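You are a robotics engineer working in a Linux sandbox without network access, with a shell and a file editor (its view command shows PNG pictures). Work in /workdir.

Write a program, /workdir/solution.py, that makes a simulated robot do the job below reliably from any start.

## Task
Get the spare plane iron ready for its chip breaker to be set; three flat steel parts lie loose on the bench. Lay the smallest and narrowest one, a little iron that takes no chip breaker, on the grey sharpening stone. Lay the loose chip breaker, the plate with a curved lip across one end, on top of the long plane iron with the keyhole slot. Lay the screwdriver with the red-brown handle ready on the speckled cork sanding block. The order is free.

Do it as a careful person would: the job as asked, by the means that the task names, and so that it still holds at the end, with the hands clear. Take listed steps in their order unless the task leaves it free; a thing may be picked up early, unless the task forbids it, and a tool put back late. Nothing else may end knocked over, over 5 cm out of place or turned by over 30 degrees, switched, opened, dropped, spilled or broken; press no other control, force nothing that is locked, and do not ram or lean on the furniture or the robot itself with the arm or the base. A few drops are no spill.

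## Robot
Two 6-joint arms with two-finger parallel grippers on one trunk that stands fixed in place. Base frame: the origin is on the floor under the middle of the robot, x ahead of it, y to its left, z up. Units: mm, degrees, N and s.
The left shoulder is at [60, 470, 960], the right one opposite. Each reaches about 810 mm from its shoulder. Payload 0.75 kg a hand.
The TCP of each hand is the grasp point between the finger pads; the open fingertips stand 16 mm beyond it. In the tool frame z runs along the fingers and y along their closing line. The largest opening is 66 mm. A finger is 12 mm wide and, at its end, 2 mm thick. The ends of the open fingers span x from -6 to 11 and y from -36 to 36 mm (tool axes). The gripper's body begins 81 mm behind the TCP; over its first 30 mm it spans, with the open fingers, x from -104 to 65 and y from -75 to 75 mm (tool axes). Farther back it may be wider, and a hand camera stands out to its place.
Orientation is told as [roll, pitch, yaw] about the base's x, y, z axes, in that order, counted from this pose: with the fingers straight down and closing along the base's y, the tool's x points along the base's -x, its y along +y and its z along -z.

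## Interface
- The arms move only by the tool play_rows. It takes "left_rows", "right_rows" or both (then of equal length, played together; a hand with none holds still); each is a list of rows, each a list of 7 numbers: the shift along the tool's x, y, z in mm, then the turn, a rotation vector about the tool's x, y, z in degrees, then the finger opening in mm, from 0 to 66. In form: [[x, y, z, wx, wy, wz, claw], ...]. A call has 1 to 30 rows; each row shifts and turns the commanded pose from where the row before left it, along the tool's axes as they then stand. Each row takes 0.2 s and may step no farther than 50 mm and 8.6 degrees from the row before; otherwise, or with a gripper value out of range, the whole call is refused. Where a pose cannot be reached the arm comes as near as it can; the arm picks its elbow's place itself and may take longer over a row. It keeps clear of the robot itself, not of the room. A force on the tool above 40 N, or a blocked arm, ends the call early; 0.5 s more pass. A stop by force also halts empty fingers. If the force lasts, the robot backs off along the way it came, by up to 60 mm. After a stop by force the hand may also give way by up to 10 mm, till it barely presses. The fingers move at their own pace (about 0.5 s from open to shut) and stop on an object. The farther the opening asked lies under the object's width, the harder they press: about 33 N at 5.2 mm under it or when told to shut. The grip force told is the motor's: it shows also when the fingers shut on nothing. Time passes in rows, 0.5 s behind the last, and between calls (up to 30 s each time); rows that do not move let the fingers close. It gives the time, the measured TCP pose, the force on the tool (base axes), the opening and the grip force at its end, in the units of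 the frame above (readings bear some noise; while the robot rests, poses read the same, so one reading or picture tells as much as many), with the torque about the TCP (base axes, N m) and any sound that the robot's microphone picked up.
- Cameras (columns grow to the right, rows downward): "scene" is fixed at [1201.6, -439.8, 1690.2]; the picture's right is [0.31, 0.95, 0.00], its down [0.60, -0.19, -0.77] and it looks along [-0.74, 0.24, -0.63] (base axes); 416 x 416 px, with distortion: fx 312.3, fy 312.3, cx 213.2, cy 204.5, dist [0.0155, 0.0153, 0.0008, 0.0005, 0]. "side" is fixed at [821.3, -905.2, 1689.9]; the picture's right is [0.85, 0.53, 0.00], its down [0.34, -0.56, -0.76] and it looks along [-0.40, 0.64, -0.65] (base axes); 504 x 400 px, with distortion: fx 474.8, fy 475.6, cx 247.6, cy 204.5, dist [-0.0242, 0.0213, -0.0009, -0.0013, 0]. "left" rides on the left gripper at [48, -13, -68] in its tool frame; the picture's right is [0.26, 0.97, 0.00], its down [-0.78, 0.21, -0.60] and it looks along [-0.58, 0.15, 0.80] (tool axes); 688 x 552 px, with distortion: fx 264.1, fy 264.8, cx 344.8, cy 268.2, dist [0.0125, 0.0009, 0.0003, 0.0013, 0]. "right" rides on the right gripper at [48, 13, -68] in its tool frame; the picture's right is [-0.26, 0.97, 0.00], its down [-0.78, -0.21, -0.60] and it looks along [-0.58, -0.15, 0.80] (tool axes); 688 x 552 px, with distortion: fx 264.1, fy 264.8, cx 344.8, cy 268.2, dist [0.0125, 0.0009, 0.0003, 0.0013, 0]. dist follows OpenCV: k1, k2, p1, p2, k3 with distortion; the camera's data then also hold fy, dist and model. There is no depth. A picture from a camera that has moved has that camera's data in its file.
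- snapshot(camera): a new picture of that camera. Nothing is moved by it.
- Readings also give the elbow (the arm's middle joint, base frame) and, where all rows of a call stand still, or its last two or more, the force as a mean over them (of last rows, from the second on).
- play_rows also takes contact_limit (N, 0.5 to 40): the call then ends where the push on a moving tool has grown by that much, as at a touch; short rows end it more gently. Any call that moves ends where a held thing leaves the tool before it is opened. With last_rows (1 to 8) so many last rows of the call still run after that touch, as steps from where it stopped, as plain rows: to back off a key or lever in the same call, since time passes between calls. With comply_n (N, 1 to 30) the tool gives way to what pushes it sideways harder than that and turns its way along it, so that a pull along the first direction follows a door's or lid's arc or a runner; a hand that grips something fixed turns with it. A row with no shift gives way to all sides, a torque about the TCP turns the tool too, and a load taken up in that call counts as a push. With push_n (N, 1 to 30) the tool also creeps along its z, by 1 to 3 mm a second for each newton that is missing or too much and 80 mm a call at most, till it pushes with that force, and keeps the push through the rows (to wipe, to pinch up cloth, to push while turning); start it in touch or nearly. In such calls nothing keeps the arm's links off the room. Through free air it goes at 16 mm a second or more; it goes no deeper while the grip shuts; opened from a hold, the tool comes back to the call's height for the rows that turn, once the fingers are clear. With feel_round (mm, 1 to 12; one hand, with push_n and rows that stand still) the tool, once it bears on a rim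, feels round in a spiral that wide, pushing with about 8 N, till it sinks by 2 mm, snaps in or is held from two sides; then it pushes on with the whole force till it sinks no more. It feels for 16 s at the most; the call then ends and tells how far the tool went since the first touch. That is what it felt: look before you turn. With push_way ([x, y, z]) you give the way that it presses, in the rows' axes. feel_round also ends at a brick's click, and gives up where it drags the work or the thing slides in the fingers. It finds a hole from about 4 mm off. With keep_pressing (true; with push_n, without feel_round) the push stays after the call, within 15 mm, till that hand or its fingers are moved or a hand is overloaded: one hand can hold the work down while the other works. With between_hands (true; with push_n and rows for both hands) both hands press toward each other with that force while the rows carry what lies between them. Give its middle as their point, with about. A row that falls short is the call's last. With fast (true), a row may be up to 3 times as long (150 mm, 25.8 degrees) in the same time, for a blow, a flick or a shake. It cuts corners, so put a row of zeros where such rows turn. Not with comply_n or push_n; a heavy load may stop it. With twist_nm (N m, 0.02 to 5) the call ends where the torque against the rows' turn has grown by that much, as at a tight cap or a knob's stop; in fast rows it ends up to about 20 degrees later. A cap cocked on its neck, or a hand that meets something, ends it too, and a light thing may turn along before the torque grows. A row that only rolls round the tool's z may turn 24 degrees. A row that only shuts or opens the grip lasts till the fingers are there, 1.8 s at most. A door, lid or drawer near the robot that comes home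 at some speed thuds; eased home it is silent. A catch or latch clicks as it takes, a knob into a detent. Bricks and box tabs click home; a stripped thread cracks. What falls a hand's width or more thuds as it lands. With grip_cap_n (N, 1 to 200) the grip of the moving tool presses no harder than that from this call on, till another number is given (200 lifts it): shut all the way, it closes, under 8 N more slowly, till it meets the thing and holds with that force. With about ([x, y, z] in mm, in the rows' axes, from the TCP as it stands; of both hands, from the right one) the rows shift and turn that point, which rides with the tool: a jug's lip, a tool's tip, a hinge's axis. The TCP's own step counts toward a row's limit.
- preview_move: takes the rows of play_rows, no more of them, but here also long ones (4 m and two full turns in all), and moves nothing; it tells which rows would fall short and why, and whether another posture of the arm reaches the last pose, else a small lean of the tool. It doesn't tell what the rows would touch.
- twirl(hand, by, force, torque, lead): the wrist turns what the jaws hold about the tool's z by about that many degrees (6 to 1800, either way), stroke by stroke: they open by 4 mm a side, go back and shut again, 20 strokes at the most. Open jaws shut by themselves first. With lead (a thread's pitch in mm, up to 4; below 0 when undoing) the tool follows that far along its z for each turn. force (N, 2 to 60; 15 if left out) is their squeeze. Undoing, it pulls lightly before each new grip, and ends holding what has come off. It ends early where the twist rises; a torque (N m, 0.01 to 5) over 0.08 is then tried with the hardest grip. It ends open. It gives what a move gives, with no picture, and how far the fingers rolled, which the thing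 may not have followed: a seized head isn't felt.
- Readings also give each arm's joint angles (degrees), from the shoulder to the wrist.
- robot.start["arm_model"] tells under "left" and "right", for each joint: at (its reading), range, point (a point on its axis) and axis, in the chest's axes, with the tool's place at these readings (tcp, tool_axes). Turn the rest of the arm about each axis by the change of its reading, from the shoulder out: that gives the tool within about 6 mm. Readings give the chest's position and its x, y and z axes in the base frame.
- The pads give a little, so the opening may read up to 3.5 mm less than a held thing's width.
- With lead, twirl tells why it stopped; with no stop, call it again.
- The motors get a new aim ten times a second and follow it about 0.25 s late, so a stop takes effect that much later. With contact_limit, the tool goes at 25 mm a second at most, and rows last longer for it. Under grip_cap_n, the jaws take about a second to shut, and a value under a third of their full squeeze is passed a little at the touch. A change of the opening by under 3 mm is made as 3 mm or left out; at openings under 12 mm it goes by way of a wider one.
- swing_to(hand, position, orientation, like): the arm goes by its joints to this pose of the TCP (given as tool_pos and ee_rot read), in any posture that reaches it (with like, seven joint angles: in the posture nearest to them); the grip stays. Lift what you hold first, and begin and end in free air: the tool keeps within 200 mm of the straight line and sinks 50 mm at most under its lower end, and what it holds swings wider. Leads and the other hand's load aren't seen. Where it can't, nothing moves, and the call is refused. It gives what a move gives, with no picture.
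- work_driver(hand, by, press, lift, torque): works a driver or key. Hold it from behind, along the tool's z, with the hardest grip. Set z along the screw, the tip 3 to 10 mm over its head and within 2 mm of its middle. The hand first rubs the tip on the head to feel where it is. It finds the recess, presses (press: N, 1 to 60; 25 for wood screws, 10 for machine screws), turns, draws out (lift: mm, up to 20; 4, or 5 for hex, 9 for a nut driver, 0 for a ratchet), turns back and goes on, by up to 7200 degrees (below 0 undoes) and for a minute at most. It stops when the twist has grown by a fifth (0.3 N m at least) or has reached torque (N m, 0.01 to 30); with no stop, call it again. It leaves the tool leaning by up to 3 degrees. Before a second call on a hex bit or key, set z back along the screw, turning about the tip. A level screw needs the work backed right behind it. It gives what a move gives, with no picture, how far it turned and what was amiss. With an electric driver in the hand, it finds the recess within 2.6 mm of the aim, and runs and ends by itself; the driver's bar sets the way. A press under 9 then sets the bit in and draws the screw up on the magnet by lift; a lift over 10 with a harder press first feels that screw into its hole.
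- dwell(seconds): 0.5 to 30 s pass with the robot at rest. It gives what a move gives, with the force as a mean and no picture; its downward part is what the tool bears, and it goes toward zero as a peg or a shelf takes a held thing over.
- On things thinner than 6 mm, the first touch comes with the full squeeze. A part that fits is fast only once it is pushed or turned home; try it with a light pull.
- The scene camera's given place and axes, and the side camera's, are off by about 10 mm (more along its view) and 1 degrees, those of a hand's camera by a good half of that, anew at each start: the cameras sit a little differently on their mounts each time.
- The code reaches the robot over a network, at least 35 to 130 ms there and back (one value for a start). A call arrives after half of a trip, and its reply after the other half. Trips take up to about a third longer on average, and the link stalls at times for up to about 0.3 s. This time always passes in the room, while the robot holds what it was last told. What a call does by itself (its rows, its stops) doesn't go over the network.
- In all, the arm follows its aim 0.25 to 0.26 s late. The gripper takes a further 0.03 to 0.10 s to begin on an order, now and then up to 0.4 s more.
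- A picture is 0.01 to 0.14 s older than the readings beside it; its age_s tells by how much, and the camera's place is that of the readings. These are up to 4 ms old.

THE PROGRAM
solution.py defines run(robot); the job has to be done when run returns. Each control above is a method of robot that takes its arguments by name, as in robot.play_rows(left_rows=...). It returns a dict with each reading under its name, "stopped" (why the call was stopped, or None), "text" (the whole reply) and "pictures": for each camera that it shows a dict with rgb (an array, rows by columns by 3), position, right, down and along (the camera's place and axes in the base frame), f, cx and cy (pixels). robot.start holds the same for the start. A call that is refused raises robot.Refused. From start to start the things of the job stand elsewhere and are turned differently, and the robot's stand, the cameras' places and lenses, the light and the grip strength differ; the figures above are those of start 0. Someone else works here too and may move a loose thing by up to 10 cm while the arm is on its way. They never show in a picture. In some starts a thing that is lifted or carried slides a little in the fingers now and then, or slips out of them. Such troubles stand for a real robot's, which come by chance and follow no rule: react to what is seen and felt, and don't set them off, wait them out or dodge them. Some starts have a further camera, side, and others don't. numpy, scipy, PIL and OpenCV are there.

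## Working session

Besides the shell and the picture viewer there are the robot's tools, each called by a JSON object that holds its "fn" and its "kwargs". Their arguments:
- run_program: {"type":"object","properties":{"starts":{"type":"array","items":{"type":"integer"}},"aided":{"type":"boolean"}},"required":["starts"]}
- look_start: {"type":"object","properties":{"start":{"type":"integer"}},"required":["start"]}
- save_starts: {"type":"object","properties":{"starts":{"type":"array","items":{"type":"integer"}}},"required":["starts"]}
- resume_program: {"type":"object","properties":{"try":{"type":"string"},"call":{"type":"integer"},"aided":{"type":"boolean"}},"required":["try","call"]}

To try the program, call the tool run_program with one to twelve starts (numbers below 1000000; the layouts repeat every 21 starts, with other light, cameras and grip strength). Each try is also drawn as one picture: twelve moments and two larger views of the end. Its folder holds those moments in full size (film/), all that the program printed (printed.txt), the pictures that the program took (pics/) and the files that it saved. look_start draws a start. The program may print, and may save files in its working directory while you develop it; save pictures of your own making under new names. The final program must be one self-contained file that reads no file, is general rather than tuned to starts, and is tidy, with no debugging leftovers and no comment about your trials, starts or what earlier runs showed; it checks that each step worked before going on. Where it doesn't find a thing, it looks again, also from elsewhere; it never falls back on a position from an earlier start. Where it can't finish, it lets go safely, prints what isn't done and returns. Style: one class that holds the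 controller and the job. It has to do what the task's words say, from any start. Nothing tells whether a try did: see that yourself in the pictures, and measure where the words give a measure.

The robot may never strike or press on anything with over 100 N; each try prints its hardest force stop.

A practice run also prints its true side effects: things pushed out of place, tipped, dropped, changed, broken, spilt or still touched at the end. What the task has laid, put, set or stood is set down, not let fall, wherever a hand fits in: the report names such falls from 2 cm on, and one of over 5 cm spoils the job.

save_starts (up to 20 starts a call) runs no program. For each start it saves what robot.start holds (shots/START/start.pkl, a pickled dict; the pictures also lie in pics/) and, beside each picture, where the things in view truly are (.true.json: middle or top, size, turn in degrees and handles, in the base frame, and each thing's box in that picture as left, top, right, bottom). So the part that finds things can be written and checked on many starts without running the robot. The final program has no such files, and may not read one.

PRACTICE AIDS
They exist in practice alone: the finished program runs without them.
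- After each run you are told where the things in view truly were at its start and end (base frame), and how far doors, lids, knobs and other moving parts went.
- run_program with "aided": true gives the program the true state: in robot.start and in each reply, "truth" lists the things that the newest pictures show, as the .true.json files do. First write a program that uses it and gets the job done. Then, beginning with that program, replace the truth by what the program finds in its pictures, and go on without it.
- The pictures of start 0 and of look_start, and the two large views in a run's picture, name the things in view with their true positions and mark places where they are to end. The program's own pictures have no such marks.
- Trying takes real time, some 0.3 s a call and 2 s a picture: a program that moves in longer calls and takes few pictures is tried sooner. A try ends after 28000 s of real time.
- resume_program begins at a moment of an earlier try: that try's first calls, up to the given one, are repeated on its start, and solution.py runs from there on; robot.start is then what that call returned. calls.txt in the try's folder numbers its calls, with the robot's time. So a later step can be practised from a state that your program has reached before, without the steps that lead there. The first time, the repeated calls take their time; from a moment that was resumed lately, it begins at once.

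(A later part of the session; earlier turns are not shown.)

```bash
cd /workdir && cat src/m_job.py | head -330
```

```text
# ---------------------------------------------------------------- the controller and the job

# Where the left hand looks from (the right one opposite): x, y, height over the bench, turn inward and tilt.
SURVEY_PLACES = ((380, 200, 265, 18, 5), (280, 290, 260, 5, 0), (450, 220, 250, 0, 25), (400, 60, 230, 35, 10),
                 (430, 340, 250, -10, 10))


class Job:
    """Steers by the hand cameras: every grip and release is made relative to the thing as that hand sees it.
    A step that fails raises RuntimeError; the hand then lets go safely and the part is tried afresh."""

    def __init__(self, robot):
        self.robot = robot
        self.reading = robot.start
        self.command = {}  # the pose that each arm was last told; a stop voids them
        self.claw = dict.fromkeys(HANDS, FULL_OPENING)
        self.offsets = np.zeros(12)  # from the joints' readings to their true angles
        self.doubt = OFFSET_DOUBT.copy()  # the offsets' covariance
        self.given_mount = {hand: np.linalg.inv(self.read_tool(hand)) @ camera_pose(robot.start["pictures"][hand])
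                            for hand in HANDS}
        self.mount = {hand: (self.given_mount[hand], 0.0) for hand in HANDS}  # and how well it is calibrated
        self.hand = None  # the hand that is out over the bench
        self.view = None  # its last picture
        self.sightings = {}  # how each thing was last seen, unless a hand has moved it since
        self.poses = {}  # where the things are, as far as known
        self.missing = set(SEARCH_ORDER)  # the things that have to be searched for
        self.fallen = set()  # the parts that left the fingers and were not seen since
        self.dropped = set()  # the parts that fell from a height and were not set down since
        self.first_sightings = {}
        self.moved = set()  # the parts that a hand has moved
        self.setbacks = 0  # the failed tries on a part as it lies now
        self.failed_grips = []  # and the grips that they had
        self.laid = {}  # how each part was seen on its target
        self.held = None  # the name of the part in the fingers and its pose in the tool frame

    # ------------------------------------------------------------ moving

    def read_tool(self, hand):
        pose = shift(*self.reading[hand + "_tool_pos"])
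        pose[:3, :3] = Rotation.from_euler("xyz", self.reading[hand + "_ee_rot"], degrees=True).as_matrix()
        return pose @ FINGERS_DOWN

    def joints(self):
        """The working arm's joint angles as read."""
        return inverse(self.hand, self.read_tool(self.hand))

    def tool(self):
        """Where the tool truly is, as far as known."""
        return forward(self.hand, self.joints() + self.offsets[JOINTS[self.hand]])

    def joints_for(self, tools):
        """The joint readings at which the tool truly has these poses."""
        return inverse(self.hand, within_reach(self.hand, tools)) - self.offsets[JOINTS[self.hand]]

    def opening(self):
        return self.reading[self.hand + "_gripper_width"]

    def swing(self, hand, pose):
        """Go to a pose as read, by the joints. This also makes the commanded pose known."""
        pose = within_reach(hand, pose)
        angles = Rotation.from_matrix((pose @ FINGERS_DOWN)[:3, :3]).as_euler("xyz", degrees=True)
        try:
            self.reading = self.robot.swing_to(hand=hand, position=pose[:3, 3].tolist(), orientation=angles.tolist(),
                                               like=list(self.reading[hand + "_joint angles"]))
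        except self.robot.Refused:
            pose = self.read_tool(hand)
        self.command[hand] = pose

    def play(self, joint_commands, retries=2):
        """Command these joint angles one after the other, and come to rest. Friction alone can trip the force stop
        of a stretched arm, so the way is taken up again after one."""
        hand, rows = self.hand, []
        for q in joint_commands:
            pose = forward(hand, q)
            step = step_between(self.command[hand], pose)
            for remaining in range(int(max(np.linalg.norm(step[:3]) / 45, np.linalg.norm(step[3:]) / 8)) + 1, 0, -1):
                step = step_between(self.command[hand], pose) / remaining
                rows.append([*step.tolist(), self.claw[hand]])
                self.command[hand] = self.command[hand] @ step_pose(step)
        rows.append([0.0] * 6 + [self.claw[hand]])
        for first in range(0, len(rows), 30):
            self.reading = self.robot.play_rows(**{hand + "_rows": rows[first:first + 30]})
            trouble = self.reading["stopped"] or "out of reach" in self.reading["text"] and "a pose was out of reach"
            if trouble:
                self.command.clear()
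                self.swing(hand, shift(z=20) @ self.read_tool(hand))
                if "force" not in trouble or not retries:
                    raise RuntimeError(trouble.partition(";")[0])
                reached = np.abs(np.reshape(joint_commands, (-1, 6)) - self.joints()).max(1)
                return self.play(joint_commands[reached.argmin() if len(reached) else 0:], retries - 1)

    def set_fingers(self, opening):
        self.claw[self.hand] = float(np.clip(opening, 0, FULL_OPENING))
        self.play([])

    def move(self, *waypoints, pace=30.0):
        """Go through the waypoints in straight lines, with the commands leading the joints against friction."""
        path = [self.tool()]
        for goal in waypoints:
            path += line(path[-1], goal, pace)
        joints = self.joints_for(np.array(path))
        lead, anchor, commands = inverse(self.hand, self.command[self.hand]) - joints[0], joints[0], []
        for q in joints[1:]:
            moved = np.abs(q - anchor) > 0.1
            lead = np.where(moved, np.where(q < anchor, *friction_leads(q)), lead)
            anchor = np.where(moved, q, anchor)
            commands.append(q + lead)
        self.play(commands)

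    def settle(self, goal, tolerance=1.0):
        """Work off what friction has left of the fingertips' way to the goal, sparing the sticky shoulder."""
        hand, weights = self.hand, np.array([0.6, 1, 1, 1.2, 1.0, 1.0])
        goal = forward(hand, self.joints_for(goal)) @ shift(*TIP)

        def miss(q):
            return weights * step_between(goal, forward(hand, q) @ shift(*TIP))

        for _ in range(4):
            q = self.joints()
            error, slopes = -miss(q), slopes_of(miss, q)
            if np.linalg.norm(error[:3]) < tolerance and np.linalg.norm(error[3:]) < 2.5 * tolerance:
                return
            change = np.linalg.solve(slopes.T @ slopes + np.diag([0.3, 8, 0.5, 0.3, 0.3, 0.1]), slopes.T @ error)
            lead = inverse(hand, self.command[hand]) - q
            back, ahead = friction_leads(q)
            pushed = change + np.where(change > 0, np.maximum(lead, ahead), np.minimum(lead, back))
            self.play([q + np.where(np.abs(change) * np.linalg.norm(slopes, axis=0) > 0.3, pushed, lead)])

    def travel(self, goal):
        """With an empty hand: up, over and down to the goal."""
        goal = within_reach(self.hand, goal, EASY_REACH)
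        ends = [at_height(pose, max(BENCH_Z + 70, apply(pose, TIP)[2])) for pose in (self.tool(), goal)]
        self.claw[self.hand] = FULL_OPENING
        self.move(*path_over(self.hand, *ends, 38), goal, pace=38)

    def use(self, hand):
        """Bring the other hand out of this one's way."""
        if self.hand not in (None, hand):
            self.travel(PARK[self.hand])
        if hand and hand not in self.command:
            self.swing(hand, PARK[hand])
        self.hand = hand

    # ------------------------------------------------------------ looking

    def look(self):
        """A picture from the hand's camera, with the fingers masked."""
        hand = self.hand
        picture = self.robot.snapshot(camera=hand)["pictures"][hand]
        if self.held is None and self.mount[hand][1] < 0.88:
            self.mount[hand] = max(self.mount[hand], calibrate_mount(picture, self.given_mount[hand], self.opening()),
                                   key=lambda fit: fit[1])
        tool = self.tool()
        self.view = dict(make_view(picture, tool @ self.mount[hand][0]), tool=tool)
        for hull in finger_hulls(self.opening()):
            hide(self.view, apply(tool, hull), 3)
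        return self.view

    def learn(self, mismatch, noise):
        """Correct the joints' offsets by a mismatch that depends on them. A gross one counts for little."""
        error, slopes = mismatch(self.offsets), slopes_of(mismatch, self.offsets)
        spread, noise = slopes @ self.doubt @ slopes.T, np.diag(noise ** 2)
        noise *= 1 + (error @ np.linalg.solve(spread + noise, error) / 4) ** 2
        gain = self.doubt @ slopes.T @ np.linalg.inv(spread + noise)
        self.offsets -= gain @ error
        self.doubt -= gain @ slopes @ self.doubt

    def note(self, name, pose):
        """Keep a pose fitted in the last picture. The joints' offsets are learnt from things that lie flat on the
        bench and from things that were seen before."""
        old, new = self.sightings.get(name), (self.hand, self.joints(), np.linalg.inv(self.view["tool"]) @ pose)
        distance = np.linalg.norm(new[2][:3, 3])
        if name not in {DRIVER} | self.fallen and lies_on_bench(self.poses.get(name, shift(z=BENCH_Z))):
            self.learn(lambda offsets: lean_and_height(sighted(new, offsets)),
                       [1, 1, 2] + distance / np.r_[200, 200, 50])
        if old:
            distance = np.hypot(distance, np.linalg.norm(old[2][:3, 3]))
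            self.learn(lambda offsets: step_between(sighted(old, offsets), sighted(new, offsets))[[0, 1, 5]],
                       [1.5, 1.5, 0.6] + distance / np.r_[60, 60, 350])
        self.sightings[name] = new
        self.first_sightings.setdefault(name, new)
        self.missing.discard(name)
        self.fallen.discard(name)

    def tilt_doubt(self):
        """How far things may seem to lean in the next picture."""
        slopes = slopes_of(lambda q: np.degrees(forward(self.hand, q)[:3, 2]), self.joints())
        return np.sqrt(np.trace(slopes @ self.doubt[JOINTS[self.hand], JOINTS[self.hand]] @ slopes.T)) + 1.0

    def identify(self, spans):
        """Fit these things in the last picture, each within its span of where it was, a missing one anywhere."""
        view, found, tilt = self.view, {}, self.tilt_doubt()
        known = sorted((name for name in SEARCH_ORDER if name in self.poses), key=lambda name: name == LONG)
        for name in known + [name for name in SEARCH_ORDER if name not in known]:
            if name not in spans:
                continue
            poses, pose = {**self.poses, **found}, None
            if name in self.fallen:
                pose = locate_fallen(view, name, poses, tilt)
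            elif name in self.poses:
                pose = locate(view, name, poses, spans[name], tilt)
            if pose is None and name in self.missing:
                pose, quality = detect(view, name, poses, (510, 0.28 * SHOULDER[self.hand][1]), (290, 430), tilt)
                pose = pose if quality > GOOD_FIT else None
            if pose is not None:
                found[name] = pose
                mask(view, name, pose, name in JOBS or name not in self.poses)
        self.update(found)
        return set(found)

    def update(self, found):
        """Take in the poses found in the last picture. The joints' offsets drift, so some doubt comes back."""
        self.doubt += 0.02 * (OFFSET_DOUBT - self.doubt)
        for name, pose in found.items():
            self.note(name, pose)
        self.poses.update({name: levelled(sighted(seen, self.offsets)) for name, seen in self.sightings.items()})

    def observe(self, wanted, span=0.0):
        """Look for a thing where it is expected, or within span of there, and follow the things around it.
        Gives the names of those found."""
        view, spans = self.look(), {}
        if self.held:
            self.refit_held()
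        for name in set(self.poses) - self.missing - {self.held and self.held[0]}:
            in_sight = share_in_sight(view, name, self.poses[name])
            if in_sight > 0.25 and np.linalg.norm(self.poses[name][:2, 3] - view["tool"][:2, 3]) < 200:
                spans[name] = 120 * (in_sight > 0.6)
        return self.identify({**spans, wanted: span})

    def refit_held(self):
        """Follow the held part as it slides in the fingers, and mask it in the picture."""
        (part, in_tool), tool = self.held, self.view["tool"]
        for slack, tilt, needed in ((3, 3, FAIR_FIT), (8, 6, GOOD_FIT)):
            pose, quality = refine(self.view, part, tool @ in_tool, slack, tilt, check_colour=False)
            if quality > needed:
                self.held = part, np.linalg.inv(tool) @ pose
            if quality > GOOD_FIT:
                break
        rim = np.vstack([BULK[part], BULK[part] - [0, 0, 4]])
        hide(self.view, apply(tool @ self.held[1], rim), 3)

    def lookouts(self, names):
        """Hands and tool poses to search from: towards where these things were last, then all round the bench."""
        for name in sorted(self.missing & set(names) & set(self.poses)):
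            place = self.poses[name][:3, 3]
            hand = min(HANDS, key=lambda hand: np.linalg.norm(place - SHOULDER[hand]) - 200 * (hand == self.hand))
            yield hand, hand_pose(*place[:2], BENCH_Z, bearing(hand, place), 22) @ shift(z=-200)
        hands = sorted(HANDS, key=lambda hand: hand != self.hand)
        for (x, y, height, inward, tilt), hand in itertools.product(SURVEY_PLACES, hands):
            side = np.sign(SHOULDER[hand][1])
            yield hand, hand_pose(x, side * y, BENCH_Z + height, -side * inward, tilt)

    def survey(self, names):
        """Search from one place after another until these things are found. After setbacks it begins elsewhere."""
        lookouts, first = list(self.lookouts(names)), 2 * max(self.setbacks - 1, 0)
        for hand, tool in lookouts[first:] + lookouts[:first]:
            if not self.missing & set(names):
                return
            self.use(hand)
            self.travel(tool)
            view = self.look()
            self.identify({name: 120 * (name in self.missing or share_in_sight(view, name, self.poses[name]) > 0.6)
                           for name in SEARCH_ORDER})
        if self.missing & set(names):
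            raise RuntimeError("can't find the " + " and the ".join(sorted(self.missing & set(names))))

    # ------------------------------------------------------------ taking a part

    def front(self):
        """How near to the robot the bench surely comes between the arms, judged by what lay on it at first."""
        return min((apply(sighted(seen, self.offsets), outline(name) * (name in (LONG, BREAKER)))[:, 0].min()
                    for name, seen in self.first_sightings.items() if name != DRIVER))

    def obstacles(self, *left_out):
        return obstacle_points(self.poses, *left_out)

    def look_from(self, tool, part):
        """Go to this tool pose and find the part. One that seems to lie on its target proves nothing unless the
        target is seen too."""
        self.travel(tool)
        found = self.observe(part, 130)
        if part not in found:
            self.missing.add(part)
            raise RuntimeError("it isn't where it was")
        if self.rests_on_target(part) and JOBS[part] not in found:
            self.missing.add(JOBS[part])

    def inspect(self, part, grip):
        """Look at a part from well short of this grip on it."""
        self.look_from(shift(z=15) @ self.poses[part] @ grip @ shift(z=-60), part)

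    def approach(self, part):
        """Plan the part's move and look at it from there, until the plan stands. Gives the grip and a relay spot."""
        ready = []
        for looks in range(1, 5):
            cost, hand, option, spot = plan(part, self.poses, self.front(), self.failed_grips + ready)
            if not np.isfinite(cost):
                break
            grip = grip_pose(part, *option)
            self.failed_grips.append((hand, option, 6.0))
            if ready and (hand, option[0]) == (ready[0][0], ready[0][1][0]):
                return grip, spot
            self.use(hand)
            self.inspect(part, grip)
            self.failed_grips.pop()
            ready = [(hand, option, -2.0 * looks ** 3)]
        self.missing |= {part, JOBS[part]}
        raise RuntimeError("no hand finds a way to move it")

    def drag_clear(self, part):
        """Where a part is hard to grip as it lies, hook it with the shut fingertips and draw it to a better place."""
        as_it_lies = least_pick_cost(part, self.poses[part], self.obstacles(part)) + 8 * len(self.failed_grips)
        if as_it_lies < 25 or self.rests_on_target(part):
            return
        failed_drags = self.setbacks - len(self.failed_grips)
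        plans = [plan for plan in plan_drags(part, self.poses, self.front())[4 * max(failed_drags, 0):]
                 if plan[0] + 10 + 10 * failed_drags < as_it_lies]
        if not plans:
            return
        _, hand, start, end = plans[0]
        hook, way = np.linalg.inv(self.poses[part]) @ start, end @ np.linalg.inv(start)
        self.use(hand)
        self.inspect(part, shift(x=GRIP_X[part] - apply(hook, TIP)[0]) @ hook)
        self.claw[hand] = 0.0
        self.move(*(shift(z=height) @ self.poses[part] @ hook for height in (60, 27)), pace=10)
        if part == DRIVER:  # there is room beside it, whereas a slot has to be met exactly
            self.settle(shift(z=27) @ self.poses[part] @ hook)
        else:
```

```bash
cd /workdir && cat src/m_job.py | sed -n 331,600p
```

```text
            self.align(part, shift(z=27) @ hook, 2.0)
        start = self.poses[part] @ hook
        self.move(start, pace=4)
        self.move(start, way @ start, pace=5)
        self.move(shift(z=45) @ way @ start, pace=10)
        self.lose(part, way @ self.poses[part])
        self.survey([part])

    def finger_room(self, part, tool, *left_out):
        """How far each finger may stand off the part."""
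        low, high = low_and_high(part, self.poses[part], self.obstacles(part, *left_out))
        gaps = free_gaps(tool, GRIP_WIDTH[part] / 2, np.vstack([low, high]) if part == SMALL else high)
        return np.clip(gaps / 2, LEAST_ROOM[part], min(10, (FULL_OPENING - GRIP_WIDTH[part]) / 2))

    def align(self, part, grip, tolerance):
        """Bring the hand to this pose in the part's frame, as the pictures show it."""
        for _ in range(4):
            self.settle(self.poses[part] @ grip, tolerance / 2)
            before = self.poses[part]
            if part not in self.observe(part) or np.linalg.norm(before[:3, 3] - self.poses[part][:3, 3]) > 20:
                raise RuntimeError("it has moved")
            error = step_between(self.poses[part] @ grip @ shift(*TIP), self.tool() @ shift(*TIP))
            if abs(error[1]) < tolerance and np.linalg.norm(error[:3]) < 5 and np.linalg.norm(error[3:]) < 3.5:
                return
            self.move(self.poses[part] @ grip, pace=10)

    def descend(self, part, grip, depth, room):
        """Lower the fingers to this grip, telling them to go deeper until they are there or stand on the bench."""
        height = np.inf
        for _ in range(4):
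            self.move(self.poses[part] @ shift(z=-depth) @ grip, pace=4)
            if part not in self.observe(part):
                raise RuntimeError("it has moved")
            error = apply(np.linalg.inv(self.poses[part]) @ self.tool(), TIP) - apply(grip, TIP)
            if abs(error[1]) > room + 2 or abs(error[0]) > 20:
                raise RuntimeError("the fingers are not beside it")
            if error[2] < (DOWN_Z[part] if error[2] < height - 0.7 else DOWN_Z[part] + 1.5):
                return
            height, depth = error[2], depth + 3
        raise RuntimeError("the fingers don't get down beside it")

    def grasp(self, part, grip):
        """Lower the open fingers beside the part, close them on it and see how it sits."""
        self.move(shift(z=55) @ self.poses[part] @ grip, pace=15)
        for height, loosest in ((40, 6.0), (HOVER_Z[part], 2.5)):
            room = self.finger_room(part, self.poses[part] @ grip)
            self.claw[self.hand] = GRIP_WIDTH[part] + room.sum()
            hover = shift(z=height) @ grip @ shift(y=(room[1] - room[0]) / 2)
            self.move(self.poses[part] @ hover, pace=8)
            self.align(part, hover, np.clip(room.min() * loosest / 5, loosest / 3.5, loosest))
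        grip = shift(z=-HOVER_Z[part]) @ hover
        beside = free_gaps(self.poses[part] @ grip, GRIP_WIDTH[part] / 2, self.obstacles(part))
        if part == BREAKER and (beside < room + 3).any():
            self.descend(part, shift(z=3.5) @ grip, 0.0, room.max())
        else:
            self.descend(part, grip, PRESS_Z[part], room.max())
        in_tool = np.linalg.inv(self.tool()) @ self.poses[part]
        self.set_fingers(0)
        self.held = part, shift(y=-in_tool[1, 3]) @ in_tool
        del self.sightings[part]
        self.check_grip()
        if part == SMALL and part not in self.moved:  # it may lie with an edge under the long iron
            raised = shift(z=2) @ self.tool()
            out = way_out(part, self.poses[part], self.front(), self.obstacles(part))
            if out[:2, 3].any():
                self.move(raised, out @ raised, pace=5)
        self.look()
        self.refit_held()

    def check_grip(self):
        if not LEAST_GRIP[self.held[0]] < self.opening() < GRIP_WIDTH[self.held[0]] + 4:
            raise RuntimeError("it isn't in the fingers")

    # ------------------------------------------------------------ laying it down

    def carrying_height(self, goal):
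        """The fingertips' height at which the held part just clears what lies on its way to this tool pose."""
        (part, in_tool), tool = self.held, self.tool()
        way = np.linspace(*((pose @ in_tool)[:2, 3] for pose in (tool, goal)), 12)
        obstacles = self.obstacles(part)
        near = np.linalg.norm(obstacles[:, None, :2] - way, axis=-1).min(1) < 100
        lowest = BENCH_Z + PLACE_HEIGHT[CORK if part == DRIVER else STONE]
        ground = max(lowest, self.poses[part][2, 3], *obstacles[near, 2])
        return ground + 20 + apply(goal, TIP)[2] - (goal @ in_tool)[2, 3]

    def way_to(self, goal, above=0.0):
        """Tool poses that lift the held part gently and bring it to over this tool pose, and this much higher.
        On the way it stays over the bench, and so low that it can't fall far."""
        (part, in_tool), start, height = self.held, self.tool(), self.carrying_height(goal)
        rise = max(height - apply(start, TIP)[2], 0)
        inward = max(self.front() + EDGE_MARGIN - (start @ in_tool)[0, 3], 0)
        stops = [shift(x=inward, z=rise) @ start, at_height(goal, height + above)]
        if part == SMALL:
            stops[1:1] = rim_crossing(self.hand, *stops, in_tool, self.poses[STONE])
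        legs = [path_over(self.hand, *leg, 30) for leg in zip(stops, stops[1:])]
        return [*line(start, shift(z=min(rise, 10)) @ start, 5), shift(z=rise) @ start, *itertools.chain(*legs)]

    def goal_on_target(self):
        """The best tool pose for laying the held part on its target, in the target's frame."""
        part, grip = self.held[0], np.linalg.inv(self.held[1])
        cost, index = plan_goal(self.hand, part, grip[None], self.poses[JOBS[part]], self.obstacles(part, JOBS[part]))
        if not np.isfinite(cost[0]):
            raise RuntimeError(f"the {JOBS[part]} is out of this hand's reach")
        return GOALS[part][0][index[0]] @ grip

    def viewpoints(self, target, goal):
        """Places around the goal, best first, from where the held part and the fingers hide least of the target:
        each a tool pose and a height above the way there."""
        x, y, above = combinations(range(-100, 101, 20), range(-100, 101, 20), (5, 25)).T
        tools = shift(x, y) @ goal
        raised = within_reach(self.hand, at_height(tools, self.carrying_height(goal) + above))
        edges = apply(self.view["tool"] @ np.linalg.inv(raised) @ self.poses[target], EDGES[target][0])
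        in_sight = sample(cv2.erode(self.view["free"], np.ones((25, 25), np.uint8)), project(self.view, edges), 0)
        all_edges, ends = in_sight.mean(1), in_sight[:, np.abs(EDGES[target][1][:, 0]) < 0.9].mean(1)
        (part, in_tool), obstacles = self.held, self.obstacles(self.held[0])
        detour = np.hypot(x, y) + np.linalg.norm(tools[:, :2, 3] - self.tool()[:2, 3], axis=1)
        over_rim = distances(part, raised @ in_tool, obstacles[obstacles[:, 2] > BENCH_Z + 15]).min(1, initial=99) < 8
        merit = (np.minimum(all_edges, 0.75) - excess(0.4 - all_edges, 0.3) + 0.5 * np.minimum(ends, 0.6)
                 - detour / 400 - above / 400 - (0.5 if part == SMALL else 0.1) * over_rim
                 - 0.06 * strain(self.hand, raised) - excess(self.front() + 35 - (raised @ in_tool)[:, 0, 3], 15))
        chosen = []
        for index in np.argsort(-merit)[:120]:
            if all(np.hypot(x[index] - x[i], y[index] - y[i]) > 50 for i in chosen):
                chosen.append(index)
        return [(tools[index], above[index]) for index in chosen[:3]]

    def aim(self):
        """Find the held part's target afresh. Gives the pose that the part is to have on it."""
        target = JOBS[self.held[0]]
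        for viewpoint in self.viewpoints(target, self.poses[target] @ self.goal_on_target()):
            self.move(*self.way_to(*viewpoint))
            self.check_grip()
            if target in self.observe(target, 130):
                return self.poses[target] @ self.goal_on_target() @ self.held[1]
        self.missing.add(target)
        raise RuntimeError(f"the {target} isn't where it was")

    def set_down(self, pose):
        """Carry the held part to this pose, let go and draw the hand back."""
        goal = pose @ np.linalg.inv(self.held[1])
        way = self.way_to(goal)
        self.move(*way, *line(way[-1], shift(z=7) @ goal, 8))
        self.settle(shift(z=7) @ goal, PLACE_TOLERANCE[self.held[0]])
        self.move(shift(z=-3) @ goal, pace=3.5)
        self.check_grip()
        self.let_go()

    def let_go(self):
        """Open the fingers as far as there is room, and lift them clear."""
        (part, in_tool), tool = self.held, self.tool()
        self.poses[part], self.held = levelled(tool @ in_tool), None
        self.dropped.discard(part)
        self.set_fingers(GRIP_WIDTH[part] + 2 * min(self.finger_room(part, tool, JOBS[part]).min() + 2, 7))
        self.move(shift(z=35) @ self.tool(), pace=8)

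    def lose(self, part, pose):
        """A part was left to itself at about this pose, and has to be searched for."""
        self.poses[part] = resting(part, pose, self.poses)
        if pose[2, 3] > BENCH_Z + PLACE_HEIGHT[JOBS[part]] + 15:
            self.dropped.add(part)
        self.sightings.pop(part, None)
        self.fallen.add(part)
        self.missing.add(part)
        self.lies_anew(part)

    def lies_anew(self, part):
        """Forget the setbacks with a part that now lies elsewhere."""
        self.moved.add(part)
        self.setbacks, self.failed_grips = 0, []

    def rests_on_target(self, part):
        """Whether a part lies level on its target's top, as both were last seen."""
        target = JOBS[part]
        relative = np.linalg.inv(self.poses[target]) @ self.poses[part]
        room = HALF_SIZE[target] - (0, 15 if part == BREAKER else 0)
        return bool((np.abs(apply(relative, FOOTING[part])[:, :2]) < room).all()
                    and -10 < relative[2, 3] - PLACE_HEIGHT[target] < 16 and inclination(relative) < 12)

    # ------------------------------------------------------------ the job

    def transfer(self, part):
        """Move a part to its target, or to a spot from where it can be brought there. Tells whether it is in place."""
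        self.survey([part, JOBS[part]])
        self.drag_clear(part)
        grip, spot = self.approach(part)
        if part in self.dropped or not self.rests_on_target(part):
            self.grasp(part, grip)
            self.set_down(self.aim() if spot is None else shift(z=self.poses[part][2, 3] - BENCH_Z) @ spot)
            self.lies_anew(part)
            self.inspect(part, grip)
        self.laid[part] = self.sightings[part]
        self.survey([JOBS[part]])
        return self.rests_on_target(part)

    def recover(self):
        """After a failed step: put a held part back where it was taken, and lift the open hand clear."""
        if self.held and self.opening() > LEAST_GRIP[self.held[0]]:
            self.set_down(self.poses[self.held[0]])
        elif self.held:
            (part, in_tool), self.held = self.held, None
            self.lose(part, self.tool() @ in_tool)
        tool = self.tool()
        self.move(shift(z=max(BENCH_Z + 60 - apply(tool, TIP)[2], 0)) @ tool, pace=10)

    def still_in_place(self, part):
        """Look at a laid part again, from where it was seen to be in place."""
        hand, q, _ = self.sightings[part] = self.laid[part]
        self.poses[part] = levelled(sighted(self.laid[part], self.offsets))
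        self.use(hand)
        self.look_from(forward(hand, q + self.offsets[JOINTS[hand]]), part)
        change = step_between(sighted(self.laid[part], self.offsets), self.poses[part])
        self.survey([JOBS[part]])
        return np.linalg.norm(change[:3]) < 8 and abs(change[5]) < 5 or self.rests_on_target(part)

    def attempt(self, step, *arguments):
        """Take a step. Gives what it gives, or None where it failed."""
        try:
            return step(*arguments)
        except (RuntimeError, ValueError, self.robot.Refused) as trouble:
            print(f"{step.__name__} failed: {trouble}")
            return None

    def work_on(self, part):
        """Try a part until it is in place. Tells whether it is."""
        self.setbacks, self.failed_grips = 0, []
        for _ in range(ATTEMPTS):
            in_place = None if self.held else self.attempt(self.transfer, part)
            if in_place is None:
                self.setbacks += 1
                self.attempt(self.recover)
            if in_place or self.setbacks == PATIENCE:
                return bool(in_place)
        return False

    def run(self):
        """Lay the three parts, make sure that they still lie so, and park the hands."""
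        for hand in HANDS:
            self.swing(hand, PARK[hand])
        self.attempt(self.survey, SEARCH_ORDER)
        placed = [part for part in JOBS if self.work_on(part)]
        undone = []
        for part in JOBS:
            in_place = part in placed and (part == placed[-1] or self.attempt(self.still_in_place, part))
            if not (in_place or self.work_on(part)):
                undone.append(part)
        if self.held:
            self.attempt(self.let_go)
        self.attempt(self.use, None)
        print("not done: " + ", ".join(undone) if undone else "done")


def run(robot):
    Job(robot).run()
```

```bash
cd /workdir && cat src/a_head.py src/b_things.py; cat dev/dbg.py
```

```text
"""Lay the little iron on the stone, the chip breaker on the long iron and the screwdriver on the cork block.

Lengths are in mm and angles in degrees. A pose is a 4 x 4 matrix in the base frame. A thing's own frame has its
origin on the surface under its middle, x along its length (away from the edge, lip or blade) and z up.
"""
import itertools

import cv2
import numpy as np
from scipy.linalg import block_diag
from scipy.ndimage import map_coordinates
from scipy.optimize import linprog
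from scipy.spatial import ConvexHull
from scipy.spatial.transform import Rotation

HANDS = ("left", "right")
BENCH_Z = 880.0

# The arms: shoulders, link lengths and the range of the six joints (the elbow is 0 when stretched).
SHOULDER = {"left": np.array([60.0, 470.0, 960.0]), "right": np.array([60.0, -470.0, 960.0])}
UPPER_ARM, FOREARM, WRIST_TO_TCP = 305.85, 300.0, 199.74
JOINT_LOW = np.array([-170.0, -88.0, 20.0, -165.0, 8.0, -168.0])
JOINT_HIGH = np.array([170.0, 78.0, 160.0, 165.0, 121.0, 168.0])
REACH, EASY_REACH = 598.0, 586.0  # from shoulder to wrist: short of full stretch, and for looking
JOINTS = {"left": slice(0, 6), "right": slice(6, 12)}  # each arm's share in a vector over all joints

# The hands, in the tool frame.
FINGERS_DOWN = np.diag([-1.0, 1.0, -1.0, 1.0])
TIP = np.array([8.2, 0.0, 16.0])  # between the fingertips' corners on the camera's side
TIP_WIDTH, TIP_THICKNESS = 9.7, 2.3
FULL_OPENING = 66.0


# ---------------------------------------------------------------- poses and kinematics

def shift(x=0.0, y=0.0, z=0.0):
    """Translation; the arguments may be arrays."""
    offset = np.stack(np.broadcast_arrays(x, y, z), -1)
    pose = np.tile(np.eye(4), offset.shape[:-1] + (1, 1))
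    pose[..., :3, 3] = offset
    return pose


def turn(axis, angle):
    """Rotation about the axis 'x', 'y' or 'z'; the angle may be an array."""
    angle = np.radians(angle)
    i, j = {"x": (1, 2), "y": (2, 0), "z": (0, 1)}[axis]
    pose = np.tile(np.eye(4), angle.shape + (1, 1))
    pose[..., i, i] = pose[..., j, j] = np.cos(angle)
    pose[..., j, i], pose[..., i, j] = np.sin(angle), -np.sin(angle)
    return pose


def step_pose(step):
    """The pose of a shift and a rotation vector."""
    pose = shift(*step[:3])
    pose[:3, :3] = Rotation.from_rotvec(step[3:], degrees=True).as_matrix()
    return pose


def step_between(a, b):
    """The shift and rotation vector that lead from pose a to pose b, in a's axes."""
    relative = np.linalg.inv(a) @ b
    return np.r_[relative[:3, 3], Rotation.from_matrix(relative[:3, :3]).as_rotvec(degrees=True)]


def apply(pose, points):
    """Points moved by one pose, or by each of many."""
    return np.asarray(points) @ np.swapaxes(pose[..., :3, :3], -1, -2) + (
        pose[:3, 3] if pose.ndim == 2 else pose[..., None, :3, 3])


def heading(pose):
    """The direction of a pose's x, seen from above."""
    return np.degrees(np.arctan2(pose[..., 1, 0], pose[..., 0, 0]))


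def bearing(hand, point):
    """The direction from a shoulder to a point, seen from above."""
    return np.degrees(np.arctan2(*(point - SHOULDER[hand])[1::-1]))


def combinations(*values):
    """One row for each way to choose from these lists of values."""
    return np.array(list(itertools.product(*values)), float)


def wrap(angle):
    return (angle + 180.0) % 360.0 - 180.0


def forward(hand, q):
    """The tool pose at these joint angles."""
    return (shift(*SHOULDER[hand]) @ turn("z", q[0]) @ turn("y", q[1]) @ shift(z=UPPER_ARM) @ turn("y", q[2])
            @ shift(z=FOREARM) @ turn("z", q[3]) @ turn("y", q[4]) @ turn("z", q[5]) @ shift(z=WRIST_TO_TCP))


def slopes_of(measure, q):
    """How a measure changes with each of these joint angles."""
    return (np.array([measure(q + 0.01 * unit) for unit in np.eye(len(q))]) - measure(q)).T / 0.01


def inverse(hand, tool):
    """Joint angles for tool poses, elbow up. Out of reach the elbow's angle is 0."""
    wrist = tool[..., :3, 3] - WRIST_TO_TCP * tool[..., :3, 2] - SHOULDER[hand]
    base = np.degrees(np.arctan2(wrist[..., 1], wrist[..., 0]))
    cosine = np.clip(((wrist ** 2).sum(-1) - UPPER_ARM ** 2 - FOREARM ** 2) / (2 * UPPER_ARM * FOREARM), -1, 1)
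    elbow = np.arccos(cosine)
    shoulder = np.degrees(np.arctan2(np.hypot(wrist[..., 0], wrist[..., 1]), wrist[..., 2])
                          - np.arctan2(FOREARM * np.sin(elbow), UPPER_ARM + FOREARM * cosine))
    elbow = np.degrees(elbow)
    m = turn("y", -shoulder - elbow) @ turn("z", -base) @ tool
    rest = np.degrees([np.arctan2(m[..., 1, 2], m[..., 0, 2]), np.arccos(np.clip(m[..., 2, 2], -1, 1)),
                       np.arctan2(m[..., 2, 1], -m[..., 2, 0])])
    return np.stack([base, shoulder, elbow, *rest], -1)


def hand_pose(x, y, z, direction, tilt):
    """The tool with its fingertips at x, y, z, leaning by tilt so that the fingers point towards direction."""
    return shift(x, y, z) @ turn("z", direction) @ turn("y", -np.asarray(tilt)) @ FINGERS_DOWN @ shift(*-TIP)


PARK = {hand: hand_pose(330, 0.85 * SHOULDER[hand][1], BENCH_Z + 250, 0, 10) for hand in HANDS}


def friction_leads(q):
    """How far each joint's command has to lead it against friction, going backward and going forward."""
    lever = (UPPER_ARM * np.sin(np.radians(q[1])) + FOREARM * np.sin(np.radians(q[1] + q[2]))) / 500
    return (np.array([-0.18, -1.15 - 1.35 * lever, -1.0, -0.25, -0.25, -0.17]),
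            np.array([0.18, -0.28, -0.1, 0.2, 0.22, 0.17]))


def offset_doubt(hand):
    """The covariance of the joint readings' errors: degrees each, but only millimetres at the tool together."""
    q = inverse(hand, hand_pose(500, 0.4 * SHOULDER[hand][1], BENCH_Z + 60, 0, 15))
    slopes = slopes_of(lambda q: forward(hand, q)[:3, 3], q) / 5.0
    return np.linalg.inv(np.diag(np.array([1.0, 0.7, 1.2, 2.2, 2.0, 2.5]) ** -2) + slopes.T @ slopes)


OFFSET_DOUBT = block_diag(*map(offset_doubt, HANDS))


def sighted(sighting, offsets):
    """A thing's pose from the hand that saw it, that arm's joint readings and the pose seen in the tool frame."""
    hand, q, in_tool = sighting
    return forward(hand, q + offsets[JOINTS[hand]]) @ in_tool


def within_reach(hand, tools, reach=REACH):
    """Tool poses, drawn level towards the shoulder as far as the arm's reach demands."""
    wrist = tools[..., :3, 3] - WRIST_TO_TCP * tools[..., :3, 2] - SHOULDER[hand]
    share = np.sqrt(reach ** 2 - wrist[..., 2] ** 2) / np.hypot(wrist[..., 0], wrist[..., 1])
    return shift(*(wrist[..., i] * np.minimum(share - 1, 0) for i in (0, 1))) @ tools


def line(start, goal, pace):
    """The poses that follow start on the straight way to goal, at most pace mm or a fifth of that in degrees apart."""
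    step = step_between(start, goal)
    count = int(max(np.linalg.norm(step[:3]), 5 * np.linalg.norm(step[3:])) / pace + 0.99)
    return [start @ step_pose(step * (i + 1) / count) for i in range(count)]


def at_height(tools, height):
    """Tool poses raised or lowered till the fingertips are at this height."""
    return shift(z=height - (tools @ shift(*TIP))[..., 2, 3]) @ tools


def path_over(hand, start, goal, pace):
    """Tool poses from start to goal, with the fingertips going straight and the hand turning as the wrist allows."""
    places, leans = [], []
    for pose in (start, goal):
        tip = apply(pose, TIP)
        outward = bearing(hand, tip)
        direction = outward + wrap(heading(pose @ FINGERS_DOWN) - outward)
        places.append([*tip, direction])
        leans.append(turn("z", -direction) @ shift(*-tip) @ pose @ shift(*TIP))
    way, leaning = np.subtract(places[1], places[0]), step_between(*leans)
    count = int(max(np.linalg.norm(way[:3]), 5 * np.hypot(way[3], np.linalg.norm(leaning))) / (0.9 * pace)) + 1
    return [shift(x, y, z) @ turn("z", direction) @ leans[0] @ step_pose(leaning * i / count) @ shift(*-TIP)
            for i, (x, y, z, direction) in enumerate(np.linspace(*places, count + 1))]


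def inclination(pose):
    """How far a pose's z leans from the vertical."""
    return np.degrees(np.arccos(np.clip(pose[2, 2], -1, 1)))


def lean_and_height(pose):
    """Three measures that are 0 for a thing that lies flat on the bench."""
    return np.r_[np.degrees(pose[:2, 2]), pose[2, 3] - BENCH_Z]


def levelled(pose):
    """A thing's pose without the slight lean that the errors of arm and fit give it."""
    return shift(*pose[:3, 3]) @ turn("z", heading(pose)) if inclination(pose) < 7 else pose


def lies_on_bench(pose):
    return inclination(pose) < 1 and pose[2, 3] < BENCH_Z + 14


# ---------------------------------------------------------------- the things

SMALL, LONG, BREAKER = "little iron", "long iron", "chip breaker"
STONE, CORK, DRIVER = "sharpening stone", "cork block", "screwdriver"
JOBS = {SMALL: STONE, BREAKER: LONG, DRIVER: CORK}
SEARCH_ORDER = (STONE, CORK, DRIVER, LONG, BREAKER, SMALL)
ATTEMPTS, PATIENCE = 25, 6  # tries for a part in all, and in a row without getting it off its place
EDGE_MARGIN = 25.0  # how far a part's middle is kept from where the bench may end
PLACE_HEIGHT = {STONE: 26.0, LONG: 2.0, CORK: 30.0}
HOLDER = np.array([1.16, 1.21, 0.7])  # the size of the stone's wooden holder, as a multiple of the stone's

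# Half outlines as (x, y, z) along the left side: of the top face, or for the screwdriver of its axis and radius.
BREAKER_SLOPE = 5.3
HALF_OUTLINE = {
    SMALL: [(-54.5, 17.5, 0.5), (-48.7, 17.5, 3), (45.9, 17.5, 3), (52.8, 12.1, 3), (55, 0, 3)],
    LONG: [(-86.5, 25.4, 2), (49.6, 25.4, 2), (85.1, 16.3, 2), (86.5, 13, 2)],
    BREAKER: [(x, y, 9 + x * np.tan(np.radians(BREAKER_SLOPE)))
              for x, y in ((-64, 25.4), (39.6, 25.4), (61, 17.1), (63.7, 12))],
    STONE: [(-101.5, 38, 26), (101.5, 38, 26)],
    CORK: [(-55, 31, 30), (55, 31, 30)],
    DRIVER: [(x, r, 10 + 0.07 * x) for x, r in (
        (-73, 6), (-61, 6), (-47, 2.4), (-24.2, 2.4), (-24, 7), (-11.7, 7), (-10.5, 10.5), (-1, 9.1), (13, 13),
        (27, 14.1), (45, 15.5), (57, 14.6), (67, 14), (73, 7.6))],
}
# How each part is gripped: where along it, its width there, and the fingertips' height over its support.
GRIP_X = {SMALL: 0.0, BREAKER: 0.0, DRIVER: 30.0}
GRIP_WIDTH = {SMALL: 35.0, BREAKER: 50.8, DRIVER: 31.0}
LEAST_GRIP = {SMALL: 29.0, BREAKER: 45.0, DRIVER: 18.0}  # the opening that still shows it to be held
GRIP_Z = {SMALL: 0.0, BREAKER: 0.0, DRIVER: 4.0}
LANDING_RISK = {SMALL: 1.0, BREAKER: 0.15, DRIVER: 0.0}  # how much it matters that a fingertip lands on thin steel
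# How far over that height the fingertips make their last stop, and how far under it they are told to go.
HOVER_Z = {SMALL: 9.0, BREAKER: 15.0, DRIVER: 14.0}
PRESS_Z = {SMALL: 5.0, BREAKER: 3.0, DRIVER: 0.0}
DOWN_Z = {SMALL: 2.8, BREAKER: 3.6, DRIVER: 3.0}  # how far over it they may end
PLACE_TOLERANCE = {SMALL: 4.0, BREAKER: 2.0, DRIVER: 4.0}
# The least room for a finger beside a part, and what lack of room costs: a round handle gives way to the finger.
LEAST_ROOM = {SMALL: 1.5, BREAKER: 1.5, DRIVER: -3.0}
CROWDING_COST = {SMALL: 1.0, BREAKER: 1.0, DRIVER: 0.25}
# Where the shut fingertips hook a part to draw it along: x, z, how far off its middle line they start (not at all
# in a slot) and the lever with which it swings round.
HOOKS = {SMALL: [(-8, -5, 0, np.inf)], BREAKER: [(-3, 0, 0, np.inf)],
         DRIVER: [(25, 8, 25, np.inf), (-45, 3, 14, -115), (55, 8, 25, 110)]}
# The points of a part that have to lie over its target.
FOOTING = {
    SMALL: [(x, y, 0) for x in (-55, 55) for y in (-17.5, 17.5)],
    BREAKER: [(-56, 0, 0), (30, 0, 0)],
    DRIVER: [(-5, 0, 0), (50, 0, 0)],
}


def outline(name):
    """The closed outline, counter-clockwise from above."""
    left = np.array(HALF_OUTLINE[name], float)
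    return np.vstack([left * [1, -1, 1], left[::-1][left[::-1, 1] > 0]])


def along_sides(corners, spacing, closed=True):
    """Evenly spread points on a polygon's sides, and the sides' directions there."""
    corners = np.asarray(corners, float)
    points, directions = [], []
    for a, b in zip(corners, np.roll(corners, -1, 0) if closed else corners[1:]):
        length = np.linalg.norm(b - a)
        count = int(length / spacing + 0.3)
        points += [a + (b - a) * (i + 0.5) / count for i in range(count)]
        directions += [(b - a) / length] * count
    return np.reshape(points, (-1, 3)), np.reshape(directions, (-1, 3))


def bulk(name):
    """Points on the thing's upper rims, for keeping clear of it."""
    points = along_sides(outline(name), 6.0)[0]
    if name == DRIVER:
        points[:, 2] += 0.8 * np.abs(points[:, 1])
    if name == STONE:
        points = np.vstack([points, along_sides(outline(name) * HOLDER, 8.0)[0]])
    return points


BULK = {name: bulk(name) for name in HALF_OUTLINE}
HALF_SIZE = {name: np.abs(outline(name)).max(0)[:2] for name in HALF_OUTLINE}


def distances(name, pose, points):
    """How far points lie, seen from above, outside the rectangle round a thing; below 0 inside it."""
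    beyond = np.abs(apply(np.linalg.inv(pose), points)[..., :2]) - HALF_SIZE[name]
    return np.linalg.norm(np.maximum(beyond, 0), axis=-1) + np.minimum(beyond.max(-1), 0)


def resting(name, pose, poses):
    """The pose in which a thing that is let go here comes to lie on the bench and the other things."""
    flat = shift(*pose[:2, 3], BENCH_Z) @ turn("z", heading(pose))
    width = [0.0] if name == DRIVER else np.linspace(-1, 1, 7)  # what is round doesn't lean sideways
    grid = combinations(np.linspace(-1, 1, 15), width, [0]) * [*HALF_SIZE[name], 0]
    heights = np.zeros(len(grid))
    for other in set(poses) & set(PLACE_HEIGHT) if name in JOBS else ():
        spread = np.abs(apply(np.linalg.inv(poses[other]) @ flat, grid)[:, :2]) / HALF_SIZE[other]
        for size in (np.ones(3), HOLDER) if other == STONE else (np.ones(3),):
            heights = np.maximum(heights, size[2] * PLACE_HEIGHT[other] * (spread < size[:2]).all(1))
    if heights.max() < 5:
        return flat
    along, across, height = linprog([GRIP_X[name], 0, 1], -(grid + [0, 0, 1]), -heights, bounds=(None, None)).x
    return flat @ shift(z=height) @ turn("y", -np.degrees(np.arctan(along))) @ turn("x", np.degrees(np.arctan(across)))


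# ---- dev logging
DROPS=0
import pickle, time as _time
np.set_printoptions(precision=1,suppress=True,linewidth=200)
_NAMES=dict(zip(['block plane iron','spare iron','spare chip breaker','diamond sharpening stone','sanding block','chip breaker screwdriver'],[SMALL,LONG,BREAKER,STONE,CORK,DRIVER]))
import sys; _MOV=[]; _LOG=[]; _TXT=[]; _print=print
def print(*a):
    t=' '.join(str(x) for x in a); _TXT.append(t)
    if not t.startswith(('[',' ')): _print(t[:90])
_refine0=refine
def refine(view,name,*a,**k):
    r=_refine0(view,name,*a,**k); q=view.setdefault('q',{}); q[name]=max(q.get(name,0),float(r[1])); return r
_plan0=plan
def plan(part,*a):
    r=_plan0(part,*a); print('  plan',part,'%.1f'%r[0],r[1],r[2],None if r[3] is None else np.r_[r[3][:2,3],heading(r[3])]); return r
class _Robot:
    def __init__(s,r): s.r=r; s.start=r.start; s.Refused=r.Refused; s.n=0; s.last=None
    def __getattr__(s,k):
        def f(**kw):
            s.n+=1; o=getattr(s.r,k)(**kw); s.last=o
            if o.get('stopped') or 'out of reach' in o['text']: print('  STOP',o['stopped'],'|',o['text'][:0].replace('\n',' '))
            return o
        return f
class Dbg(Job):
    def P(s,*a): print('[%3d %5.1f]'%(s.robot.n,s.reading['time']),*a)
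    def st(s):
        T=s.tool(); return '%s tip %s dir %.0f F %s w %.1f'%(s.hand[0],apply(T,TIP),heading(T@FINGERS_DOWN),np.array(s.reading[s.hand+'_ft_force']),s.opening())
    def look(s):
        v=Job.look(s); o=s.robot.last
        s.rec=dict(n=s.robot.n,hand=s.hand,view={k:x for k,x in v.items() if k not in('channels','free')},w=s.opening(),before=dict(s.poses),held=s.held,truth=o.get('truth'),found={},tag=s.tag,tilt=s.tilt_doubt(),q_read=s.joints()); _LOG.append(s.rec); return v
    def update(s,found):
        s.rec['found']=dict(found); s.rec['q']=dict(s.view.get('q',{})); old=dict(s.poses); Job.update(s,found)
        s.P('see',s.st(),'tw',s.offsets[JOINTS[s.hand]],'mt %.2f'%s.mount[s.hand][1])
        for n,q in s.view.get('q',{}).items():
            if n in found: print('        %s q%.2f at %s d %s lean %s'%(n[:9],q,np.r_[s.poses[n][:3,3],heading(s.poses[n])],step_between(old[n],s.poses[n])[[0,1,2,5]] if n in old else '',step_between(levelled(found[n]),found[n])[3:5]))
            elif q>0.3: print('        (%s q%.2f)'%(n[:9],q))
    def refit_held(s):
        a=s.held[1]; Job.refit_held(s); s.rec['held2']=s.held; s.P('held q%.2f'%s.view.get('q',{}).pop(s.held[0],0),step_between(a,s.held[1]),'tip in part',apply(np.linalg.inv(s.held[1]),TIP),s.st())
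    def settle(s,goal,*a):
        n=s.robot.n; e0=apply(s.tool(),TIP)-apply(goal,TIP); Job.settle(s,goal,*a); s.P('settle',e0,'->',apply(s.tool(),TIP)-apply(goal,TIP),step_between(goal,s.tool())[3:],s.robot.n-n)
    def play(s,cmds,*a):
        fn=sys._getframe(2).f_code.co_name
        if 0<DROPS<8 and s.held and fn in('aim','set_down') and len(cmds)>5 and s.drops.get(s.held[0],0)<DROPS and len(cmds)>2 and s.rng.random()<len(cmds)/30:
            s.drops[s.held[0]]=s.drops.get(s.held[0],0)+1; k=s.rng.integers(3,len(cmds)+1); Job.play(s,cmds[:k]); w=s.opening()
            s.P('DROP',s.held[0],s.st())
            for w in (w+7,0): s.claw[s.hand]=float(w); s.reading=s.robot.play_rows(**{s.hand+'_rows':[[0]*6+[float(w)]]})
            raise RuntimeError('DROP')
        if DROPS==10 and s.held and s.held[0]==SMALL and fn=='set_down' and len(cmds)>8 and s.drops.get(SMALL,0)<4:
            out=np.array([distances(STONE,s.poses[STONE],(forward(s.hand,q+s.offsets[JOINTS[s.hand]])@s.held[1])[None,:3,3])[0] for q in cmds])
            if out.min()<-5 and out.max()>20:
                d=s.rng.uniform(-8,22); k=int(np.argmax(out<d))
                if k>0:
                    f=(out[k-1]-d)/(out[k-1]-out[k]); s.drops[SMALL]=s.drops.get(SMALL,0)+1; Job.play(s,list(cmds[:k])+[cmds[k-1]+f*(cmds[k]-cmds[k-1])]); w=s.opening()
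                    rel=np.linalg.inv(s.poses[STONE])@s.tool()@s.held[1]; s.P('DROP',SMALL,'d %.0f'%d,'rel',rel[:3,3],'%.0f'%heading(rel),s.st())
                    for w in (w+7,0): s.claw[s.hand]=float(w); s.reading=s.robot.play_rows(**{s.hand+'_rows':[[0]*6+[float(w)]]})
                    raise RuntimeError('DROP')
        m=dict(n=s.robot.n,hand=s.hand,q0=s.joints(),c0=inverse(s.hand,s.command[s.hand]),cmds=np.array(cmds),held=s.held and s.held[0],tag=s.tag,fn=sys._getframe(1).f_code.co_name,fn2=sys._getframe(2).f_code.co_name,goal=getattr(s,'goal',None),stop=True); _MOV.append(m)
        try: Job.play(s,cmds,*a); m['stop']=False
        finally: m.update(q=s.joints(),F=np.array(s.reading[s.hand+'_ft_force']))
    def aim(s):
        P=Job.aim(s); p=s.held[0]; t=JOBS[p]
        if DROPS==8 and not s.drops.get(p):
            s.drops[p]=1; goal=P@np.linalg.inv(s.held[1]); s.move(*s.way_to(goal,10)); s.settle(s.way_to(goal,10)[-1],2); w=s.opening(); s.P('DROP',p,s.st())
            for w in (w+7,0): s.claw[s.hand]=float(w); s.reading=s.robot.play_rows(**{s.hand+'_rows':[[0]*6+[float(w)]]})
            raise RuntimeError('DROP')
        if DROPS==9 and p==DRIVER and s.drops.get(p,0)<2:
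            s.drops[p]=s.drops.get(p,0)+1; T=s.poses[t]; rel=np.linalg.inv(T)@P; yaw=heading(rel)
            if abs(np.sin(np.radians(yaw)))<0.6: yaw=180*round(yaw/180); half=31
            else: yaw=90+180*round((yaw-90)/180); half=55
            c=[T@turn('z',yaw)@shift(-25+s.rng.uniform(-20,20),sd*(half+16.5),33) for sd in(1,-1)]; g=np.linalg.inv(s.held[1])
            c.sort(key=lambda x:float(strain(s.hand,x@g))+s.rng.uniform(0,6)); goal=c[0]@g
            s.move(*s.way_to(goal),goal); s.settle(goal,1.5); w=s.opening(); s.P('DROP',p,s.st())
            for w in (w+7,0): s.claw[s.hand]=float(w); s.reading=s.robot.play_rows(**{s.hand+'_rows':[[0]*6+[float(w)]]})
            raise RuntimeError('DROP')
        return P
    def work_on(s,p): return True if DROPS==9 and p!=DRIVER or DROPS==10 and p!=SMALL else Job.work_on(s,p)
    def still_in_place(s,p): return True if DROPS==9 and p!=DRIVER or DROPS==10 and p!=SMALL else Job.still_in_place(s,p)
    def joints_for(s,t): s.goal=Job.joints_for(s,t); return s.goal
    def set_fingers(s,w): Job.set_fingers(s,w); s.P('fingers %.1f'%w,s.st())
    def finger_room(s,*a): r=Job.finger_room(s,*a); print('  room',r); return r
def _tagged(k):
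    def f(s,*a):
        s.tag=k+' '+' '.join(x for x in a if isinstance(x,str)); s.P('==',s.tag); return g(s,*a)
    g=getattr(Dbg,k); setattr(Dbg,k,f)
_pd=plan_drags
def plan_drags(*a):
    R=_pd(*a)
    for r in R[:1]: print('  plan drag %.1f'%r[0],r[1],apply(r[2],TIP),apply(r[3],TIP),'%.0f %.0f'%(heading(r[2]@FINGERS_DOWN),inclination(r[2]@FINGERS_DOWN)))
    return R
for _k in('survey','inspect','grasp','aim','set_down','recover'): _tagged(_k)
_wo=way_out
def way_out(*a):
    r=_wo(*a); print('  way_out',r[:2,3]); return r
def run(robot):
    for h in HANDS:
        if h not in robot.start['pictures']: robot.start['pictures'][h]=robot.snapshot(camera=h)['pictures'][h]
    J=Dbg(_Robot(robot)); J.tag=''; J.drops={}; J.rng=np.random.default_rng(int(abs(robot.start['left_tool_pos'][0]*1000+robot.start['right_tool_pos'][1]*77)))
    try: J.run()
    finally:
        J.P('END cpu %.0f'%_time.process_time()); pickle.dump(dict(views=_LOG,moves=_MOV),open('log.pkl','wb')); open('dbg.txt','w').write('\n'.join(_TXT)+'\n')
```

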